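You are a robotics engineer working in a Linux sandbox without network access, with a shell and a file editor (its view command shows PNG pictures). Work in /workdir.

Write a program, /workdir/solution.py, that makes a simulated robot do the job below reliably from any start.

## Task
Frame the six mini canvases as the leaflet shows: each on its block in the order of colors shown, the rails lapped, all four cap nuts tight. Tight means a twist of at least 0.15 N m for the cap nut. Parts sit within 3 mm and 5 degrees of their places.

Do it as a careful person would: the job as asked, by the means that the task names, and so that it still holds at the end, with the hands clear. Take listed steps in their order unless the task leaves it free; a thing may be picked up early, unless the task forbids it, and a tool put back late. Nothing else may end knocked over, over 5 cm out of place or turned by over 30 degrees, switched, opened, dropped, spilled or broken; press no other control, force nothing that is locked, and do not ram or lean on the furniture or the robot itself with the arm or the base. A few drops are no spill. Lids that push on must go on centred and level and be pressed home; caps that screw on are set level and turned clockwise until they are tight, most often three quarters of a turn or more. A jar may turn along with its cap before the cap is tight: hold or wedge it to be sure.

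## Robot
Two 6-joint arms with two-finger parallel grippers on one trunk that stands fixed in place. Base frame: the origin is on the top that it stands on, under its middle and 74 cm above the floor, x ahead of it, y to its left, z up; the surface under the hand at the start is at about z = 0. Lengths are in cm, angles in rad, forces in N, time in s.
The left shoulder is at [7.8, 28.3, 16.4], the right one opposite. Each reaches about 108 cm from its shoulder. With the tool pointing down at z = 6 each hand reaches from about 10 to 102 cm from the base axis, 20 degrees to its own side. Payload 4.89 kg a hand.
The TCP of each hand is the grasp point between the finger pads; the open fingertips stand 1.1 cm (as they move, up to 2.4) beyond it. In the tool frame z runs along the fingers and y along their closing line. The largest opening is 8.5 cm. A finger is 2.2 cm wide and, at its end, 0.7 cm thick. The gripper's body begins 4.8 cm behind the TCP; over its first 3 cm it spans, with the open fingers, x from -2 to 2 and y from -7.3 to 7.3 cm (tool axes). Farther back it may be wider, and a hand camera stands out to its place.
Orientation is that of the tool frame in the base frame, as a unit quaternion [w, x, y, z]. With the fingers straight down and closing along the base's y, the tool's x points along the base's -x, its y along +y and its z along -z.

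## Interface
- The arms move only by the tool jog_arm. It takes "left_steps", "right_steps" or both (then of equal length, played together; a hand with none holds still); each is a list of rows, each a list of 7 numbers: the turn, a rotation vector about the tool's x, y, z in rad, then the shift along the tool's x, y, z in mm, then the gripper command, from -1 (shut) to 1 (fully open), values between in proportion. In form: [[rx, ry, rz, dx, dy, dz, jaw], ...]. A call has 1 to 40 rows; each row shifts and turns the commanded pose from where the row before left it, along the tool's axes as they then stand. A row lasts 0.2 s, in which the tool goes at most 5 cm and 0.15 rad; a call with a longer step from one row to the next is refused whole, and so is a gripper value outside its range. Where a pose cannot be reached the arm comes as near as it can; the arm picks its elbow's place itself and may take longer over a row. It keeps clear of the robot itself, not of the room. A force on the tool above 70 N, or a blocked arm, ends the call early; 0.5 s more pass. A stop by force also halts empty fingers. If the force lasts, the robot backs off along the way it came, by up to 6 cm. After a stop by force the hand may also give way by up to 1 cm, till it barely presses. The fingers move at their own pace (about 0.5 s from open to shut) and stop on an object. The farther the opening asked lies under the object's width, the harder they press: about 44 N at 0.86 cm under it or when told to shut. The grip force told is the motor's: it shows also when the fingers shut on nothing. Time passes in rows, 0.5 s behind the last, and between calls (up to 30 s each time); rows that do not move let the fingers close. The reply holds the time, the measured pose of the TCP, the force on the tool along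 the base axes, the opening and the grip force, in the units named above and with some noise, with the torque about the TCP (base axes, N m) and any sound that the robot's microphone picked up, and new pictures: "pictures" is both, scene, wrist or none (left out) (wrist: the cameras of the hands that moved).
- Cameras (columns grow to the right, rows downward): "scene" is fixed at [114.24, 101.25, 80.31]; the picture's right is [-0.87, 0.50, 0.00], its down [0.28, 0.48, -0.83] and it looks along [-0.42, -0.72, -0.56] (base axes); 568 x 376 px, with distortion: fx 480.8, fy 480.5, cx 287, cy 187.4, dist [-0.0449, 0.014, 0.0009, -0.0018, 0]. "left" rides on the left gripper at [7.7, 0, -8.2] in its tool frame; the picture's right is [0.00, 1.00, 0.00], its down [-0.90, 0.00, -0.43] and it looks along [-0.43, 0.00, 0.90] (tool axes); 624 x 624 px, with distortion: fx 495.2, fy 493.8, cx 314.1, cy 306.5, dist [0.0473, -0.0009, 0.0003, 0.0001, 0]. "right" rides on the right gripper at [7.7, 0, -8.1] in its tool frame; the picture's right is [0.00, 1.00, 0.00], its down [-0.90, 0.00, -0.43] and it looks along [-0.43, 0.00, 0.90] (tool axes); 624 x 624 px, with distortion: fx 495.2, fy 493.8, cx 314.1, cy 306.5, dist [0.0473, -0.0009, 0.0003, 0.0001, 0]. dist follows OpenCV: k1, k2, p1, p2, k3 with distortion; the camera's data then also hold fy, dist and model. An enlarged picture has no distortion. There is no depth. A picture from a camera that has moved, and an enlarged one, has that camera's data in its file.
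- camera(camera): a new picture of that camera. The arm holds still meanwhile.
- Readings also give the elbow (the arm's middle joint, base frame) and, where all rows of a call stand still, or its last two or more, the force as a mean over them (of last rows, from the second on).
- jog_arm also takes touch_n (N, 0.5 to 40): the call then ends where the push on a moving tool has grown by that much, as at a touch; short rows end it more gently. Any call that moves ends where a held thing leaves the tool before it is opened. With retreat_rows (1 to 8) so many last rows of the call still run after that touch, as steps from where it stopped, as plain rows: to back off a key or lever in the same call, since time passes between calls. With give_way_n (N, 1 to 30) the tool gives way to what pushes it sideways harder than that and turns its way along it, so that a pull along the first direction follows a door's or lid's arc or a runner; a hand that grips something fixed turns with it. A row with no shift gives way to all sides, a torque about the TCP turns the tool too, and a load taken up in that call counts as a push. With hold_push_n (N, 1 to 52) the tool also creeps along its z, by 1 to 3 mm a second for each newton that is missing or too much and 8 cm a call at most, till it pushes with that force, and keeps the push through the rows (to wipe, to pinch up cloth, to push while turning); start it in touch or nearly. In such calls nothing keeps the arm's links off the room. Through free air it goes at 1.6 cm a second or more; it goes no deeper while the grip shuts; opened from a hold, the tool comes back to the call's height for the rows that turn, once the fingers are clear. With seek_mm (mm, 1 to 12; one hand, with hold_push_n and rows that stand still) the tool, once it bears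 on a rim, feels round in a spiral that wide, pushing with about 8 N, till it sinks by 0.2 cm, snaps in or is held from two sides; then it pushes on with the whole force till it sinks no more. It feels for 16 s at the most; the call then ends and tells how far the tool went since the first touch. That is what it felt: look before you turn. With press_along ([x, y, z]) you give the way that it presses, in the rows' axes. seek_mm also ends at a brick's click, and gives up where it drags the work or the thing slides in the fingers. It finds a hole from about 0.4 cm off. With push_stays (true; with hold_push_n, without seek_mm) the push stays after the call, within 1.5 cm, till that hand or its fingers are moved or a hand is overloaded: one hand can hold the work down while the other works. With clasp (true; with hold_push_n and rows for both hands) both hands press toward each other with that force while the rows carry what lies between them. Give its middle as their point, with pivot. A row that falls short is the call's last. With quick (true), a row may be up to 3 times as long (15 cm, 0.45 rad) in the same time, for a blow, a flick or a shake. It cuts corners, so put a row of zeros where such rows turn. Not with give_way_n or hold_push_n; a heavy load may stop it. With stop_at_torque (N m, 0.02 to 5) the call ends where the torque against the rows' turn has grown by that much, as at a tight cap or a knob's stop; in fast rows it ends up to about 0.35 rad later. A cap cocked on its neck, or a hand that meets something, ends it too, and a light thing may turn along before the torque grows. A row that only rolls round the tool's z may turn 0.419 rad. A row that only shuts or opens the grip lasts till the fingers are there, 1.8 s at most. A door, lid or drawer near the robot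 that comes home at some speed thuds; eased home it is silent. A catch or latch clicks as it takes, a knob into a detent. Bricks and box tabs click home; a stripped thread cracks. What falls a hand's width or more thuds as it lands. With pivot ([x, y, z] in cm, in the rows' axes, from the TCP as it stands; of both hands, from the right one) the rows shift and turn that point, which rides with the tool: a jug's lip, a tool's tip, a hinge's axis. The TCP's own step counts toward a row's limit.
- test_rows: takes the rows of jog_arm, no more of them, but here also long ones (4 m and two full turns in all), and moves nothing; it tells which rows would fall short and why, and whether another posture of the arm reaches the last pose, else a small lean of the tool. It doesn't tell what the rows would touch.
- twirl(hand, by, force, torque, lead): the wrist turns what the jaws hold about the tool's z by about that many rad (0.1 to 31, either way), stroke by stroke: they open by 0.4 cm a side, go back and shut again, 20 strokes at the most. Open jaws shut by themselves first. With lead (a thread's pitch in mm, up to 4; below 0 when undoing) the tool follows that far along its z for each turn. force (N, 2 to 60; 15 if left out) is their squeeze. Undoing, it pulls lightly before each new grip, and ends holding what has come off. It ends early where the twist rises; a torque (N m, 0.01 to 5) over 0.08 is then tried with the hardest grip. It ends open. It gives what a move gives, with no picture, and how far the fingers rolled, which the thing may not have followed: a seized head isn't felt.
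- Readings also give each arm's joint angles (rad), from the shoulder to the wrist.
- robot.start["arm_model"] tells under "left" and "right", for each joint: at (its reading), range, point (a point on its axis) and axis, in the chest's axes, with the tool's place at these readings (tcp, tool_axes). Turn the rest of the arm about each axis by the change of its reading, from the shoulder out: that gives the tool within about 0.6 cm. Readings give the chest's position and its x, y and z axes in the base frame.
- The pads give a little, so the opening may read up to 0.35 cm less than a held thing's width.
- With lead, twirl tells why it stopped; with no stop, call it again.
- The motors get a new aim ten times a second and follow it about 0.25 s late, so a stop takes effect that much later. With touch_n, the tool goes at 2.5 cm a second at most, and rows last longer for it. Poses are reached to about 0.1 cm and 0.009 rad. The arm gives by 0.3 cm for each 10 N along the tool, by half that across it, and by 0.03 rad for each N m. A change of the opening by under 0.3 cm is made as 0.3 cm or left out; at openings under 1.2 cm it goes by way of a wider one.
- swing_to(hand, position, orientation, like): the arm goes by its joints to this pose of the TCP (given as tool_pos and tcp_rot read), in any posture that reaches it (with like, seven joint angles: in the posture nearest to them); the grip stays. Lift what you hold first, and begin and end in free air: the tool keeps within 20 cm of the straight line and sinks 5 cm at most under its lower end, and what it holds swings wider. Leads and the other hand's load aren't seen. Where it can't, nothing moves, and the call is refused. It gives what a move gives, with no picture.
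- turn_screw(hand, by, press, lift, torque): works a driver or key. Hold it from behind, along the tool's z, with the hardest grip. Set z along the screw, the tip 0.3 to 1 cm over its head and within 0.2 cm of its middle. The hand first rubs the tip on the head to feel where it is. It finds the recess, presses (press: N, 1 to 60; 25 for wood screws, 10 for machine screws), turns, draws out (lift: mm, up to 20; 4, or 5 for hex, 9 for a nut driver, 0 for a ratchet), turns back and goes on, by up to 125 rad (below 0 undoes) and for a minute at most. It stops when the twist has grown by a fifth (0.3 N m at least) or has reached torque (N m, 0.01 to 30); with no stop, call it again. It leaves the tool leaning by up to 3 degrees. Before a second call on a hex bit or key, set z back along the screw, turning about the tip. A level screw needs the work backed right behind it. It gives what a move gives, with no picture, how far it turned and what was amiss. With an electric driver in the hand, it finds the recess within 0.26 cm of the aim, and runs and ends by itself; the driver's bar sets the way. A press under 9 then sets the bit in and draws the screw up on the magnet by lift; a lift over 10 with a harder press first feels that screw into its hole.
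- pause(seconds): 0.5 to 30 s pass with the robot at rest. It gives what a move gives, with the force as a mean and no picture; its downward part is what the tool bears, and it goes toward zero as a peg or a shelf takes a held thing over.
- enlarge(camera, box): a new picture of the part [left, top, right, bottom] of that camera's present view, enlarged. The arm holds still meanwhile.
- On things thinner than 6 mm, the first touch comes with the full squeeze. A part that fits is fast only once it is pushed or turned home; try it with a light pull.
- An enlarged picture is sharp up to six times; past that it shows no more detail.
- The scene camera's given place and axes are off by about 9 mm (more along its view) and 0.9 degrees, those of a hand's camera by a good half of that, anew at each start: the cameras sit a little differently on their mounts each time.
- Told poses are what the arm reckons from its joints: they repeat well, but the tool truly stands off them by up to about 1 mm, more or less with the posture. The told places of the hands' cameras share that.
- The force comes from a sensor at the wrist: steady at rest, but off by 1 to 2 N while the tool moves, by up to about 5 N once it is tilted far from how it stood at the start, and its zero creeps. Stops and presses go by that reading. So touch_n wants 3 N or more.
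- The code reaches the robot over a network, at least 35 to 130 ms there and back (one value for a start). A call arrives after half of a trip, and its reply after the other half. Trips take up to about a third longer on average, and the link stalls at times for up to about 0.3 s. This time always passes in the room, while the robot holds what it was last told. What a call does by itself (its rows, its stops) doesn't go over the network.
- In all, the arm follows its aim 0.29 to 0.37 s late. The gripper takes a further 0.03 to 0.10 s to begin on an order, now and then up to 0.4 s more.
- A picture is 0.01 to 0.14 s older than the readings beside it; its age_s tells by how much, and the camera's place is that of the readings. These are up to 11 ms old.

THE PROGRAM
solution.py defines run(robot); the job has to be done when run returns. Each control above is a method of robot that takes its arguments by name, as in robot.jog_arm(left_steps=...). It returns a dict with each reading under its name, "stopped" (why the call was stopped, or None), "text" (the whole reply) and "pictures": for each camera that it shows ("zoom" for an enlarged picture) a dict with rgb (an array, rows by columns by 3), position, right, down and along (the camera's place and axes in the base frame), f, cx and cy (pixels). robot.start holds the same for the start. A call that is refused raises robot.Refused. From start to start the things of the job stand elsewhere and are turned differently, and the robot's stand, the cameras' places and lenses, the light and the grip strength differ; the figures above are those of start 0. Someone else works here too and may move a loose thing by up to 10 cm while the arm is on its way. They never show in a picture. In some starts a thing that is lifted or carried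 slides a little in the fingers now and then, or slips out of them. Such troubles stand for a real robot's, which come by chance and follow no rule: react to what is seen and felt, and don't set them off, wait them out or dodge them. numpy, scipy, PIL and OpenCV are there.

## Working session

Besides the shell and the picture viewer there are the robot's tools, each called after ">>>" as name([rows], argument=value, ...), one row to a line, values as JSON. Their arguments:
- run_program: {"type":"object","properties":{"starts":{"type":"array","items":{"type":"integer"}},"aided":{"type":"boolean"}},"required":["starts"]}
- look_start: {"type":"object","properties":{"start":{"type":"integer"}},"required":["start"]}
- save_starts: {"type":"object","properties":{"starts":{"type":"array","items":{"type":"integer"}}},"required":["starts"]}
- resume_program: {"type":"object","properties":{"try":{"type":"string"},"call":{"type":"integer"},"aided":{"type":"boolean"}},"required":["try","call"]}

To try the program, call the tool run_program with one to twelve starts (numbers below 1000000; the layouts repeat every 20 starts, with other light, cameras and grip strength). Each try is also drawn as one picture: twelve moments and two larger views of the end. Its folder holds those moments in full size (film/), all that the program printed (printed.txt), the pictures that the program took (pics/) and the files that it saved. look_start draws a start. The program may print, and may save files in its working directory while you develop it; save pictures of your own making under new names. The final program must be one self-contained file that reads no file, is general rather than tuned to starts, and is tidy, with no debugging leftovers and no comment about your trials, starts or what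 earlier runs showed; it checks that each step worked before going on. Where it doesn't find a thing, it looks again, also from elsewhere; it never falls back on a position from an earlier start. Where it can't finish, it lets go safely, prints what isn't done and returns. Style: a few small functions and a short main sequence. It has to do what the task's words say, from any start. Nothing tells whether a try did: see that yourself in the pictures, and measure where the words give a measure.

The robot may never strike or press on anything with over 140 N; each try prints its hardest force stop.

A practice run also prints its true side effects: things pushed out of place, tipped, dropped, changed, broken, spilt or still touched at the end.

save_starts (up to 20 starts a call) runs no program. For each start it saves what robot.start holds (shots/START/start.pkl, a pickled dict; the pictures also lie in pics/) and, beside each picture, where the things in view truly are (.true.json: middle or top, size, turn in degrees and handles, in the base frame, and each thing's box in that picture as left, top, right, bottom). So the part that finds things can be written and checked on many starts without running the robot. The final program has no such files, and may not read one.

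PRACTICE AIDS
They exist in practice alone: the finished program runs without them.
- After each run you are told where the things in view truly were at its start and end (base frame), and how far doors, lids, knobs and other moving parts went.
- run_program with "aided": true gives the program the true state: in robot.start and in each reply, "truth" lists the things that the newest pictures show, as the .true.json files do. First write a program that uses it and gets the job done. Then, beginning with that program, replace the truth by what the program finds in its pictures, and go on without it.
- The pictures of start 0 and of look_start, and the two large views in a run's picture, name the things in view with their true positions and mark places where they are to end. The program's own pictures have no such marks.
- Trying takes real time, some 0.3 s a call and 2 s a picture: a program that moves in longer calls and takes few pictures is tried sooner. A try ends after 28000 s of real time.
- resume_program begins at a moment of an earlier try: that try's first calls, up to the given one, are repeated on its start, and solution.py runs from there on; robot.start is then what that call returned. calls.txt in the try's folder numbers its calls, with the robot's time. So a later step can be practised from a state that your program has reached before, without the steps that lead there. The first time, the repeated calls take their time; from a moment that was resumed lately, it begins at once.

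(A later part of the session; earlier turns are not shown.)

```bash
cd /workdir && ls -la . src dev && wc -l src/* && cat dev/build.sh dev/devlib.py
```

```text
.:
total 80
drwxr-xr-x  8 agent agent  4096 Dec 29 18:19 .
drwxr-xr-x 22 root  root   4096 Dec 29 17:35 ..
drwxr-xr-x  2 agent agent  4096 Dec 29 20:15 dev
drwxr-xr-x  2 agent agent  4096 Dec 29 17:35 pics
drwxr-xr-x 54 agent agent  4096 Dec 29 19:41 runs
drwxr-xr-x 22 agent agent  4096 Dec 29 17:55 shots
-rw-r--r--  1 agent agent 48250 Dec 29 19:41 solution.py
drwxr-xr-x  2 agent agent  4096 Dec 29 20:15 src
drwxr-xr-x  3 agent agent  4096 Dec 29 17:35 start0

dev:
total 13788
drwxr-xr-x 2 agent agent    4096 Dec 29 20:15 .
drwxr-xr-x 8 agent agent    4096 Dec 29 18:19 ..
-rwxr-xr-x 1 agent agent     327 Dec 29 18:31 build.sh
-rw-r--r-- 1 agent agent   15093 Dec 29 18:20 cal.pkl
-rw-r--r-- 1 agent agent   15093 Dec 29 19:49 cal2.pkl
-rw-r--r-- 1 agent agent    1844 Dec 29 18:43 common.py
-rw-r--r-- 1 agent agent     762 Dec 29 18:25 data.py
-rw-r--r-- 1 agent agent    1106 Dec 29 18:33 devlib.py
-rw-r--r-- 1 agent agent    2144 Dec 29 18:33 e1.py
-rw-r--r-- 1 agent agent    2525 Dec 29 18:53 e2.py
-rw-r--r-- 1 agent agent    1837 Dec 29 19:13 e3.py
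-rw-r--r-- 1 agent agent     638 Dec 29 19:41 e4.py
-rw-r--r-- 1 agent agent     596 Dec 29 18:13 leaf.py
-rw-r--r-- 1 agent agent    2427 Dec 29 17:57 lib0.py
-rw-r--r-- 1 agent agent    3082 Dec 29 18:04 meas.py
-rw-r--r-- 1 agent agent     862 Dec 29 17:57 mont.py
-rw-r--r-- 1 agent agent     176 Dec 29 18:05 mount0R.npy
-rw-r--r-- 1 agent agent 3573086 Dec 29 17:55 scenes0.png
-rw-r--r-- 1 agent agent 3787926 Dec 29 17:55 scenes1.png
-rw-r--r-- 1 agent agent 3637181 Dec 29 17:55 scenes2.png
-rw-r--r-- 1 agent agent 1276994 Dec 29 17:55 scenes3.png
-rw-r--r-- 1 agent agent     595 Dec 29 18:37 seed.py
-rw-r--r-- 1 agent agent    1558 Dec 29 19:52 survey.py
-rw-r--r-- 1 agent agent     412 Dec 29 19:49 t1.py
-rw-r--r-- 1 agent agent    1819 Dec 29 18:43 t2.py
-rw-r--r-- 1 agent agent     973 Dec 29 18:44 t3.py
-rw-r--r-- 1 agent agent    1729 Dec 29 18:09 t4.py
-rw-r--r-- 1 agent agent    1264 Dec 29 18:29 t_arm.py
-rw-r--r-- 1 agent agent     724 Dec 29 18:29 t_arm2.py
-rw-r--r-- 1 agent agent     591 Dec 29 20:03 t_c.py
-rw-r--r-- 1 agent agent     920 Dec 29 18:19 t_cal.py
-rw-r--r-- 1 agent agent    1191 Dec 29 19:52 t_col.py
-rw-r--r-- 1 agent agent     558 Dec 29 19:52 t_col2.py
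-rw-r--r-- 1 agent agent     524 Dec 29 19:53 t_col3.py
-rw-r--r-- 1 agent agent     931 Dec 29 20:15 t_find.py
-rw-r--r-- 1 agent agent    1620 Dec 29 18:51 t_fit.py
-rw-r--r-- 1 agent agent    1051 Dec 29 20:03 t_k.py
-rw-r--r-- 1 agent agent    1560 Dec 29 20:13 t_leaf.py
-rw-r--r-- 1 agent agent    1234 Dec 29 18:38 t_plan.py
-rw-r--r-- 1 agent agent    2702 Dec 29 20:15 t_plan2.py
-rw-r--r-- 1 agent agent    1710 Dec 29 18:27 t_sym.py
-rw-r--r-- 1 agent agent     601 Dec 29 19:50 t_tr.py
-rw-r--r-- 1 agent agent     332 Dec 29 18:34 tri.py
-rw-r--r-- 1 agent agent   19270 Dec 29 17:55 truth.txt
-rw-r--r-- 1 agent agent 1625973 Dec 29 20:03 v.png
-rw-r--r-- 1 agent agent    3674 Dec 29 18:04 vis0.py

src:
total 84
drwxr-xr-x 2 agent agent  4096 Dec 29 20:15 .
drwxr-xr-x 8 agent agent  4096 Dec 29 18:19 ..
-rw-r--r-- 1 agent agent 10165 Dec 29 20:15 a_geometry.py
-rw-r--r-- 1 agent agent 10297 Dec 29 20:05 b_vision.py
-rw-r--r-- 1 agent agent 10567 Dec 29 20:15 c_find.py
-rw-r--r-- 1 agent agent  6952 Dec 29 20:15 d_arm.py
-rw-r--r-- 1 agent agent  7446 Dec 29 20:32 e_plan.py
-rw-r--r-- 1 agent agent  8055 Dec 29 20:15 f_bench.py
-rw-r--r-- 1 agent agent 11697 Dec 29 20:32 g_work.py
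-rw-r--r-- 1 agent agent   462 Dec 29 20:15 z_main.py
  268 src/a_geometry.py
  192 src/b_vision.py
  190 src/c_find.py
  134 src/d_arm.py
  147 src/e_plan.py
  189 src/f_bench.py
  273 src/g_work.py
   14 src/z_main.py
 1407 total
#!/bin/bash
# usage: build.sh [dev files...]  -> solution.py = src/[a-y]_*.py + dev files (or src/z_*.py)
cd /workdir
if [ $# -eq 0 ]; then cat src/[a-z]_*.py > solution.py; else cat src/[a-y]_*.py dev/devlib.py "$@" > solution.py; fi
python3 -c "import ast;ast.parse(open('/workdir/solution.py').read())" && wc -l solution.py


import builtins, pickle, time, traceback
np.set_printoptions(precision=3, suppress=True, linewidth=170)
LOG = open('log.txt', 'w')
def log(*a): builtins.print(*a, file=LOG, flush=True)
def ps(T): return f'[{T[0,3]:.2f} {T[1,3]:.2f} {T[2,3]:.2f} | {np.degrees(heading(T)):.2f} z {T[0,2]:.3f} {T[1,2]:.3f} {T[2,2]:.2f}]'
def err(A, B):
    D = inv(B) @ A
    return f'{D[:3,3]} {rotvec(D)}'
VIEWS = []
_look = Hand.look
def look(self):
    cam = self.robot.camera
    def spy(**k):
        r = cam(**k); VIEWS.append((self.side, TAG[0], None, None, self.opening, r['pictures'][self.side], r.get('truth'))); return r
    class P: camera = staticmethod(spy)
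    robot, self.robot = self.robot, P
    try: v = _look(self)
    finally: self.robot = robot
    VIEWS[-1] = (*VIEWS[-1][:2], self.pose[:3, 3].copy(), self.pose[:3, :3].copy(), *VIEWS[-1][4:])
    v.index = len(VIEWS) - 1
    return v
TAG = ['']
Hand.look = look
_read = Hand.read
def read(self, reply):
    self.reply = reply
    return _read(self, reply)
Hand.read = read
def save(**k): pickle.dump(dict(pics=VIEWS, **k), open('data.pkl', 'wb'))
```

```bash
cd /workdir && cat src/a_geometry.py src/b_vision.py
```

```text
"""Assemble the floater frame: six canvases, four lapped rails and four cap nuts.

Lengths are in cm, angles in rad. A pose is a 4 x 4 matrix in the base frame.
"""
from dataclasses import dataclass, replace
from itertools import product

import cv2
import numpy as np
from scipy import ndimage
from scipy.optimize import least_squares, linear_sum_assignment
from scipy.spatial.transform import Rotation

PI = np.pi
inv = np.linalg.inv


# ---------------------------------------------------------------- geometry

def shift(x=0.0, y=0.0, z=0.0):
    T = np.eye(4)
    T[:3, 3] = x, y, z
    return T


def turn(x=0.0, y=0.0, z=0.0):
    T = np.eye(4)
    T[:3, :3] = Rotation.from_rotvec([x, y, z]).as_matrix()
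    return T


def flat(x, y, z, yaw=0.0):
    return shift(x, y, z) @ turn(z=yaw)


DOWN = turn(y=PI)
CORNERS = np.array(list(product((-1, 1), repeat=3)))


def carry(T, points):
    return np.asarray(points, float) @ T[:3, :3].T + T[:3, 3]


def rotvec(T):
    return Rotation.from_matrix(T[..., :3, :3]).as_rotvec()


def unit(vectors):
    return vectors / (np.linalg.norm(vectors, axis=-1, keepdims=True) + 1e-12)


def heading(T):
    return np.arctan2(T[1, 0], T[0, 0])


def lean(T):
    """The angle between a pose's z axis and the vertical."""
    return np.arccos(np.clip(T[2, 2], -1, 1))


def gap(A, B):
    return np.linalg.norm(A[:3, 3] - B[:3, 3])


def swing(A, B):
    return np.linalg.norm(rotvec(inv(A) @ B))


def nudged(T, step, axes=np.eye(3)):
    """T shifted by step[:3] and turned about its origin by step[3:], both along these axes."""
    out = turn(*axes @ step[3:]) @ T
    out[:3, 3] = T[:3, 3] + axes @ step[:3]
    return out


def rectangle(length, width, z, x=0.0, y=0.0):
    return np.array([[-1, -1, 0], [1, -1, 0], [1, 1, 0], [-1, 1, 0]]) * [length / 2, width / 2, 0] + [x, y, z]


def circle(radius, z, x=0.0, y=0.0, corners=20):
    angle = np.arange(corners) * 2 * PI / corners
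    return np.c_[x + radius * np.cos(angle), y + radius * np.sin(angle), np.full(corners, z)]


def distance_to_boxes(points, boxes):
    """Signed distance of each point to the nearest of the boxes, given as (pose, half sizes)."""
    poses, halves = np.array([b[0] for b in boxes]), np.array([b[1] for b in boxes])
    out = np.abs((points[None] - poses[:, None, :3, 3]) @ poses[:, :3, :3]) - halves[:, None]
    return (np.linalg.norm(np.maximum(out, 0), axis=2) + np.minimum(out.max(2), 0)).min(0)


def corners_of(boxes):
    return np.concatenate([carry(pose, CORNERS * half) for pose, half in boxes])


def hidden(points, eye, boxes):
    """Whether one of the boxes lies between each point and the eye."""
    out = np.zeros(len(points), bool)
    for pose, half in boxes:
        back = inv(pose)
        start = carry(back, points)
        way = carry(back, eye) - start + 1e-9
        a, b = (-np.array(half) - start) / way, (half - start) / way
        out |= np.maximum(np.minimum(a, b).max(1), 0) < np.minimum(np.maximum(a, b).min(1), 1)
    return out


# ---------------------------------------------------------------- the kit's shapes

def edges_of(*rings):
    """Edges (start, end, the two faces' normals) of the solid that these stacked polygons span."""
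    rings = np.array(rings, float)
    ahead = np.roll(rings, -1, 1)
    sides = np.cross(ahead[:-1] - rings[:-1], rings[1:] - rings[:-1])
    cap = np.cross(rings[0], ahead[0]).sum(0) * np.ones_like(rings[:1])
    faces = np.concatenate([-cap, sides, cap])
    faces /= np.linalg.norm(faces, axis=2, keepdims=True)
    around = np.stack([rings, ahead, faces[:-1], faces[1:]], 2)
    along = np.stack([rings[:-1], rings[1:], faces[1:-1], np.roll(faces[1:-1], 1, 1)], 2)
    return np.concatenate([around.reshape(-1, 4, 3), along.reshape(-1, 4, 3)])


def marking(ring, facing):
    """The edges of a hole or a line drawn on a face that looks up (1) or down (-1)."""
    normal = np.tile([0.0, 0.0, facing], (len(ring), 1))
    return np.stack([ring, np.roll(ring, -1, 0), normal, normal], 1)


class Shape:
    """Points along a solid's edges, for finding it in pictures, and boxes that fill it."""

    def __init__(self, edges, boxes, size, rounding=0.0):
        edges = np.concatenate(edges)
        lengths = np.linalg.norm(edges[:, 1] - edges[:, 0], axis=1)
        counts = np.maximum(1, np.round(5 * np.sqrt(lengths) - 1)).astype(int)
        share = np.concatenate([(np.arange(n) + 0.5) / n for n in counts])[:, None]
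        start, end, self.face_a, self.face_b = np.repeat(edges, counts, 0).transpose(1, 0, 2)
        self.points = start + share * (end - start)
        self.tangents = (end - start) / np.repeat(lengths, counts)[:, None]
        bend = (self.face_a * self.face_b).sum(1)
        self.crease = (bend < 0.85) | (bend > 0.9999)
        self.rounding = rounding
        self.cores = self.points - rounding * (self.face_a + self.face_b) / (1 + bend)[:, None]
        self.boxes = [(shift(*middle), np.array(sides) / 2) for middle, sides in boxes]
        self.size = np.array(size)

    def boxes_at(self, pose, grown=0.0):
        return [(pose @ T, half + grown) for T, half in self.boxes]


PLATE_TOP, BLOCK_TOP, STUD_TOP, TRAY_TOP = 1.4, 2.85, 4.3, 0.9
CANVAS_SEAT = 2.57
STUD_X, STUD_Y = 12.6, 10.2
BLOCKS = [(x, y) for y in (4.2, -4.2) for x in (-7.0, 0.0, 7.0)]
STUDS = list(product((-STUD_X, STUD_X), (-STUD_Y, STUD_Y)))
RAIL_WIDTH, RAIL_HEIGHT, HOLE_RADIUS = 2.2, 2.0, 0.38


def stud_edges(x, y, foot):
    return edges_of(*(circle(r, z, x, y, 12) for r, z in ((0.3, foot), (0.3, 4.1), (0.2, STUD_TOP))))


def backboard_shape():
    edges = [edges_of(rectangle(27.4, 22.6, 0), rectangle(27.4, 22.6, PLATE_TOP))]
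    boxes = [((0, 0, PLATE_TOP / 2), (27.4, 22.6, PLATE_TOP))]
    for x, y in BLOCKS:
        edges.append(edges_of(rectangle(2.85, 4.85, PLATE_TOP, x, y), rectangle(2.85, 4.85, 2.57, x, y),
                              rectangle(2.46, 4.46, BLOCK_TOP, x, y)))
        boxes.append(((x, y, 2.0), (2.7, 4.7, 1.4)))
    for x, y in STUDS:
        edges.append(stud_edges(x, y, PLATE_TOP))
        boxes.append(((x, y, STUD_TOP / 2), (0.45, 0.45, STUD_TOP)))
    return Shape(edges, boxes, (27.4, 22.6, STUD_TOP), 0.08)


def canvas_shape():
    """Its long side lies along x."""
    edges = [edges_of(rectangle(7, 5, -0.6), rectangle(7, 5, 0.6)), marking(rectangle(5, 3, -0.6), -1),
             marking(rectangle(6, 4, -0.6), -1)]
    return Shape(edges, [((0, 0, 0), (7, 5, 1.2))], (7, 5, 1.2), 0.15)


def rail_shape(hole_x, lap_side):
    """A rail along x whose laps are its lower (-1) or upper (1) half."""
    end, step, h = hole_x + RAIL_WIDTH / 2, hole_x - RAIL_WIDTH / 2, lap_side * RAIL_HEIGHT / 2
    outline = np.array([(-end, h), (end, h), (end, 0), (step, 0), (step, -h), (-step, -h), (-step, 0), (-end, 0)])
    rings = [np.insert(outline[::lap_side], 1, y, axis=1) for y in (-1.088, 1.088)]
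    edges = [edges_of(*rings)]
    for x in (-hole_x, hole_x):
        edges += [marking(circle(HOLE_RADIUS, z, x), facing) for z, facing in ((h, lap_side), (0, -lap_side))]
    edges.append(marking(rectangle(2 * step, 2.176, h), lap_side)[1::2])
    boxes = [((0, 0, 0), (2 * step, RAIL_WIDTH, RAIL_HEIGHT)), ((0, 0, h / 2), (2 * end, RAIL_WIDTH, abs(h)))]
    return Shape(edges, boxes, (2 * end, RAIL_WIDTH, RAIL_HEIGHT), 0.1)


def nut_shape():
    """Its thread opens downward."""
    rings = [circle(r, z) for r, z in ((0.985, -0.7), (1.06, -0.62), (1.06, 0.62), (0.985, 0.7))]
    return Shape([edges_of(*rings), marking(circle(0.35, -0.7), -1)], [((0, 0, 0), (1.5, 1.5, 1.4))], (2.1, 2.1, 1.4))


BACKBOARD, CANVAS, NUT = backboard_shape(), canvas_shape(), nut_shape()
STUD = Shape([stud_edges(0, 0, 2.4)] * 4, [((0, 0, STUD_TOP / 2), (0.45, 0.45, STUD_TOP))], (0.6, 0.6, STUD_TOP))
LONG_RAIL, SHORT_RAIL = RAILS = rail_shape(STUD_X, -1), rail_shape(STUD_Y, 1)
NAMES = {CANVAS: "canvas", LONG_RAIL: "long rail", SHORT_RAIL: "short rail", NUT: "cap nut"}

# The leaflet's frame lies in the middle of its sheet, with x to the reader's right and y up the page.
LEAFLET_WIDTH, LEAFLET_HEIGHT, LEAFLET_SLOPE = 42.0, 30.2, np.radians(60)
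LEAFLET_ON_FOOT = shift(y=-9.85) @ turn(x=LEAFLET_SLOPE) @ shift(y=0.4 + LEAFLET_HEIGHT / 2)
PLAN_ON_LEAFLET, PLAN_SCALE = shift(15.2, -8.5), 0.332
LEAFLET = Shape([marking(rectangle(LEAFLET_WIDTH, LEAFLET_HEIGHT, 0), 1)],
                [((0, 0, -0.2), (LEAFLET_WIDTH, LEAFLET_HEIGHT, 0.3))], (LEAFLET_WIDTH, LEAFLET_HEIGHT, 0.3))


@dataclass(eq=False)
class Thing:
    name: str
    shape: Shape
    pose: np.ndarray
    score: float = 0.0
    colour: np.ndarray = None

    def boxes(self, grown=0.0):
        return self.shape.boxes_at(self.pose, grown)

    def points(self):
        return carry(self.pose, self.shape.points)

    def at(self, pose, score=None):
        return replace(self, pose=pose, score=self.score if score is None else score)


def riding(pose, things):
    """Things that are given in the frame of this pose, in the base frame."""
    return [thing.at(pose @ thing.pose) for thing in things]


def boxes_of(things, grown=0.0):
    return [box for thing in things for box in thing.boxes(grown)]


# ---------------------------------------------------------------- the gripper's shape

CAMERA_IN_TOOL = shift(7.7, 0, -8.2) @ turn(y=-0.446) @ turn(z=PI / 2)
FULL_OPENING = 8.5


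def tip_reach(opening):
    """How far the fingertips stand beyond the TCP; the fingers swing on 5.75 cm links."""
    return np.sqrt(5.75 ** 2 - (opening / 2 - 0.55) ** 2) - 3.3


def finger_boxes(opening):
    tip, boxes = tip_reach(opening), []
    for side in (-1, 1):
        for thick, wide, start, end in ((0.75, 2.2, 0, 4), (1.25, 2.0, 0.7, 4), (1.9, 2.7, 3, 6), (3.6, 4, 4.2, 9)):
            boxes.append((shift(0, side * (opening + thick) / 2, tip - (start + end) / 2),
                          np.array([wide, thick, end - start]) / 2))
    return boxes


def gripper_boxes(opening):
    """The fingers, the body and the camera."""
    return [*finger_boxes(opening), (shift(0, 0, -12), np.array([3.8, 4.5, 4.2])), (shift(7, 0, -9.5), np.array([3.2, 2.5, 2.5]))]


def placed(pose, boxes):
    return [(pose @ T, half) for T, half in boxes]


# ---------------------------------------------------------------- pictures

class Camera:
    """What is learnt about a camera: how it sits off its told place, and its colour cast."""

    def __init__(self):
        self.offset = np.eye(4)
        self.cast = np.zeros(2)


class View:
    """A picture, with the pose of the camera and the fingers that stand in it."""

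    def __init__(self, picture, camera, tool=None, opening=FULL_OPENING):
        self.camera, self.tool = camera, tool
        self.image = cv2.GaussianBlur(picture["rgb"].astype(np.float32), (0, 0), 0.7)
        self.told = shift(*picture["position"])
        self.told[:3, :3] = Rotation.from_matrix(np.c_[picture["right"], picture["down"], picture["along"]]).as_matrix()
        self.focal = np.array([picture["f"], picture.get("fy", picture["f"])])
        self.centre = np.array([picture["cx"], picture["cy"]])
        self.dist = picture.get("dist", np.zeros(5))
        self.fingers = [] if tool is None else [(tool @ T, half + 0.1) for T, half in finger_boxes(opening)]

    @property
    def pose(self):
        return self.told @ self.camera.offset

    def project(self, points, pose=None):
        local = carry(inv(self.pose if pose is None else pose), points)
        depth = np.maximum(local[..., 2], 0.1)
        x, y = local[..., 0] / depth, local[..., 1] / depth
        k1, k2, p1, p2, k3 = self.dist
        r2 = np.minimum(x * x + y * y, 2)
        radial = 1 + r2 * (k1 + r2 * (k2 + r2 * k3))
        return np.stack([x * radial + 2 * p1 * x * y + p2 * (r2 + 2 * x * x),
                         y * radial + 2 * p2 * x * y + p1 * (r2 + 2 * y * y)], -1) * self.focal + self.centre

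    def shows(self, points, boxes=()):
        pixels = self.project(points)
        inside = ((pixels > 4) & (pixels < np.array(self.image.shape[1::-1]) - 5)).all(1)
        inside[inside] = ~hidden(points[inside], self.pose[:3, 3], [*self.fingers, *boxes])
        return inside

    def sample(self, pixels):
        pixels = pixels.astype(np.float32)
        return cv2.remap(self.image, pixels[..., 0], pixels[..., 1], cv2.INTER_LINEAR, borderMode=cv2.BORDER_REPLICATE)

    def colours(self, points):
        """Warmth (yellow against blue), redness (red against green) and lightness at rows of points."""
        r, g, b = np.moveaxis(np.log(self.sample(self.project(points)) + 10), -1, 0)
        return np.stack([(r + g) / 2 - b - self.camera.cast[0], r - g - self.camera.cast[1], (r + g + b) / 3], -1)


# ---------------------------------------------------------------- fitting a shape to the edges in pictures

PROFILE_STEP = 0.5


def visible_edges(view, shape, pose, boxes):
    """The edge points that the view shows (shape's frame), their normals in the picture, and which are outline."""
    sight = carry(inv(pose), view.pose[:3, 3]) - shape.points
    front_a, front_b = (sight * shape.face_a).sum(1) > 0, (sight * shape.face_b).sum(1) > 0
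    outline = front_a != front_b
    keep = outline | (front_a & shape.crease)
    keep[keep] = view.shows(carry(pose, shape.points[keep]), [*shape.boxes_at(pose, -0.08), *boxes])
    facing, rim = unit(shape.face_a + shape.face_b)[keep], unit(np.cross(shape.tangents, sight))[keep]
    rim *= np.where((rim * facing).sum(1, keepdims=True) < 0, -1, 1)
    points = shape.cores[keep] + shape.rounding * np.where(outline[keep, None], rim, facing)
    pixels = view.project(carry(pose, points))
    along, outward = (view.project(carry(pose, points + 0.01 * way)) - pixels for way in (shape.tangents[keep], rim))
    normals = unit(along[:, ::-1] * [1, -1])
    return points, normals * np.where((normals * outward).sum(1, keepdims=True) < 0, -1, 1), outline[keep]


def edge_evidence(view, pixels, normals, outline, reach):
    """How much the picture looks like an edge (0 to 1) at each step along each normal; mere shading counts less."""
    steps = np.arange(-reach - 8, reach + 8.1, PROFILE_STEP)
    lines = pixels[:, None] + normals[:, None] * steps[:, None]
    across = normals[:, None, ::-1] * [1, -1]
    profile = sum(view.sample(lines + k * across) for k in (-1.3, 0, 1.3)) / 3
    level = ndimage.uniform_filter1d(profile, 13, axis=1) + 20
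    slopes = np.gradient(profile, PROFILE_STEP, axis=1) / level
    slope = np.linalg.norm(slopes - 0.5 * slopes.mean(2, keepdims=True), axis=2)
    peak = ndimage.maximum_filter1d(slope, 7, axis=1) + 1e-6
    beyond = np.roll(ndimage.uniform_filter1d(slope, 7, axis=1), -10, axis=1) * outline[:, None]
    evidence = (slope / peak) ** 2 * peak ** 2 / (peak ** 2 + 0.025 ** 2 + 2 * beyond ** 2)
    return (evidence * np.where(outline, 1.0, 0.6)[:, None])[:, 16:-16]


def edge_problem(shape, pose, views, boxes, spread, axes):
    """For all visible edge points: how each moves along its normal with the pose, and the evidence there."""
    found = []
    for view in views:
        points, normals, outline = visible_edges(view, shape, pose, boxes)
        if len(points):
            pixels = view.project(carry(pose, points))
            moves = [view.project(carry(nudged(pose, 1e-3 * way, axes), points)) - pixels for way in np.eye(6)]
            found.append((view, pixels, normals, outline, (np.array(moves) * normals).sum(2).T * 1e3))
    if not found:
        return np.zeros((0, 6)), np.zeros((0, 1)), np.zeros(0)
    motion = np.concatenate([f[4] for f in found])
    reach = int(np.clip(2.2 * np.percentile(np.linalg.norm(motion * spread, axis=1), 90) + 3, 4, 70))
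    evidence = np.concatenate([edge_evidence(*f[:4], reach) for f in found])
    return motion, evidence, np.where(np.concatenate([f[3] for f in found]), 1.0, 0.6)


def search_step(motion, evidence, spread, rng):
    """The change of pose that gathers most evidence, by ever narrower random search."""
    rows, middle = np.arange(len(motion)), evidence.shape[1] // 2
    mean, scale = np.zeros(6), np.diag(spread)
    for _ in range(6):
        trials = mean + rng.standard_normal((400, 6)) @ scale.T
        blur = 0.25 * np.median(np.linalg.norm(motion @ scale, axis=1)) / PROFILE_STEP
        soft = ndimage.gaussian_filter1d(ndimage.maximum_filter1d(evidence, 2 * int(blur) + 1, axis=1), max(blur / 2, 1.0), axis=1)
        columns = np.clip(np.round(trials @ motion.T / PROFILE_STEP).astype(int) + middle, 0, 2 * middle)
        best = trials[np.argsort(-soft[rows, columns].sum(1))[:30]]
        mean = best[:10].mean(0)
        scale = np.linalg.cholesky(np.cov(best.T) + np.diag(0.03 * spread + 1e-6) ** 2)
    return mean


def polish_step(motion, evidence, spread):
    """The change of pose that lays each edge point on the nearest edge in the picture."""
    steps = (np.arange(evidence.shape[1]) - evidence.shape[1] // 2) * PROFILE_STEP
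    change = np.zeros(6)
    for window in np.geomspace(1.5, 0.7, 12):
        pull = evidence * np.exp(-0.5 * ((steps - (motion @ change)[:, None]) / window) ** 2)
        weight = pull.sum(1) + 1e-9
        target = pull @ steps / weight
        change = np.linalg.solve(motion.T * weight @ motion + np.diag(5 / (spread + 1e-6) ** 2),
                                 motion.T @ (weight * target))
    return change


def descend(thing, views, spread, boxes, axes, rounds, rng):
    """One search for the thing, in rounds that look this share of the spread far; a share of 0 only polishes."""
    pose = thing.pose
    for share in rounds:
        motion, evidence, worth = edge_problem(thing.shape, pose, views, boxes, spread * share, axes)
        if len(motion) < 20:
            return thing.at(pose, 0.0)
        step = search_step(motion, evidence, spread * share, rng) if share else polish_step(motion, evidence, spread)
        pose = nudged(pose, step, axes)
    columns = np.round(motion @ step / PROFILE_STEP).astype(int)[:, None] + evidence.shape[1] // 2 + np.arange(-2, 3)
    return thing.at(pose, np.take_along_axis(evidence, np.clip(columns, 0, evidence.shape[1] - 1), 1).max(1).sum() / worth.sum())


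def fit(thing, views, spread, others=(), axes=np.eye(3), tries=10):
    """The thing moved to where the views show it, searching about `spread` (x, y, z and three turns) far.

    Its score is the share of its edges that the pictures confirm.
    """
    search = (views, np.array(spread, float), boxes_of(others, 0.05), axes)
    rng = np.random.default_rng(0)
    found = descend(thing, *search, (0.15, 0, 0), rng)
    for attempt in range(tries):
        start = thing.at(nudged(thing.pose, min(attempt, 1) * rng.uniform(-1.2, 1.2, 6) * spread, axes))
        found = best([found, descend(start, *search, (1, 0.35, 0, 0), rng)])
        found = best([found, descend(found, *search, (0.4, 0, 0), rng)])
        if found.score > 0.94 - 0.015 * attempt:
            break
    return found


def best(things):
    return max(things, key=lambda thing: thing.score, default=None)


def calibrate(camera, views, board):
    """Learn the camera's offset and colour cast from views of the bare backboard; gives the board and the misfit."""
    sightings = []
    for view in views:
        seen = fit(board, [view], (0.7, 0.7, 0.5, 0.01, 0.01, 0.03), tries=2)
        if seen.score > 0.5:
            points, normals, _ = visible_edges(view, BACKBOARD, seen.pose, [])
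            sightings.append((view, points, normals, view.project(carry(seen.pose, points))))
    if len(sightings) < max(4, len(views) - 1):
        return board, np.inf

    def misfit(x):
        pose, offset = nudged(board.pose, x[:6]), nudged(np.eye(4), x[6:])
        edges = [((view.project(carry(pose, points), view.told @ offset) - pixels) * normals).sum(1)
                 / np.sqrt(len(points)) / 0.12 for view, points, normals, pixels in sightings]
        return np.concatenate([*edges, [pose[2, 3] / 0.06], pose[2, :2] / 0.002, x[6:9] / 0.5, x[9:] / 0.015])

    result = least_squares(misfit, np.zeros(12), x_scale=[1, 1, 1, 0.03, 0.03, 0.03] * 2)
    pose, camera.offset = nudged(board.pose, result.x[:6]), nudged(np.eye(4), result.x[6:])
    bare = carry(pose, [[(x, y, PLATE_TOP) for x in (-3.5, 3.5) for y in np.linspace(-8, 8, 17)]])
    camera.cast = camera.cast + np.median([view.colours(bare)[0, :, :2] for view in views], axis=(0, 1))
    return Thing("backboard", BACKBOARD, flat(*pose[:2, 3], 0, heading(pose)), 1.0), 0.12 * np.sqrt(2 * result.cost / len(sightings))
```

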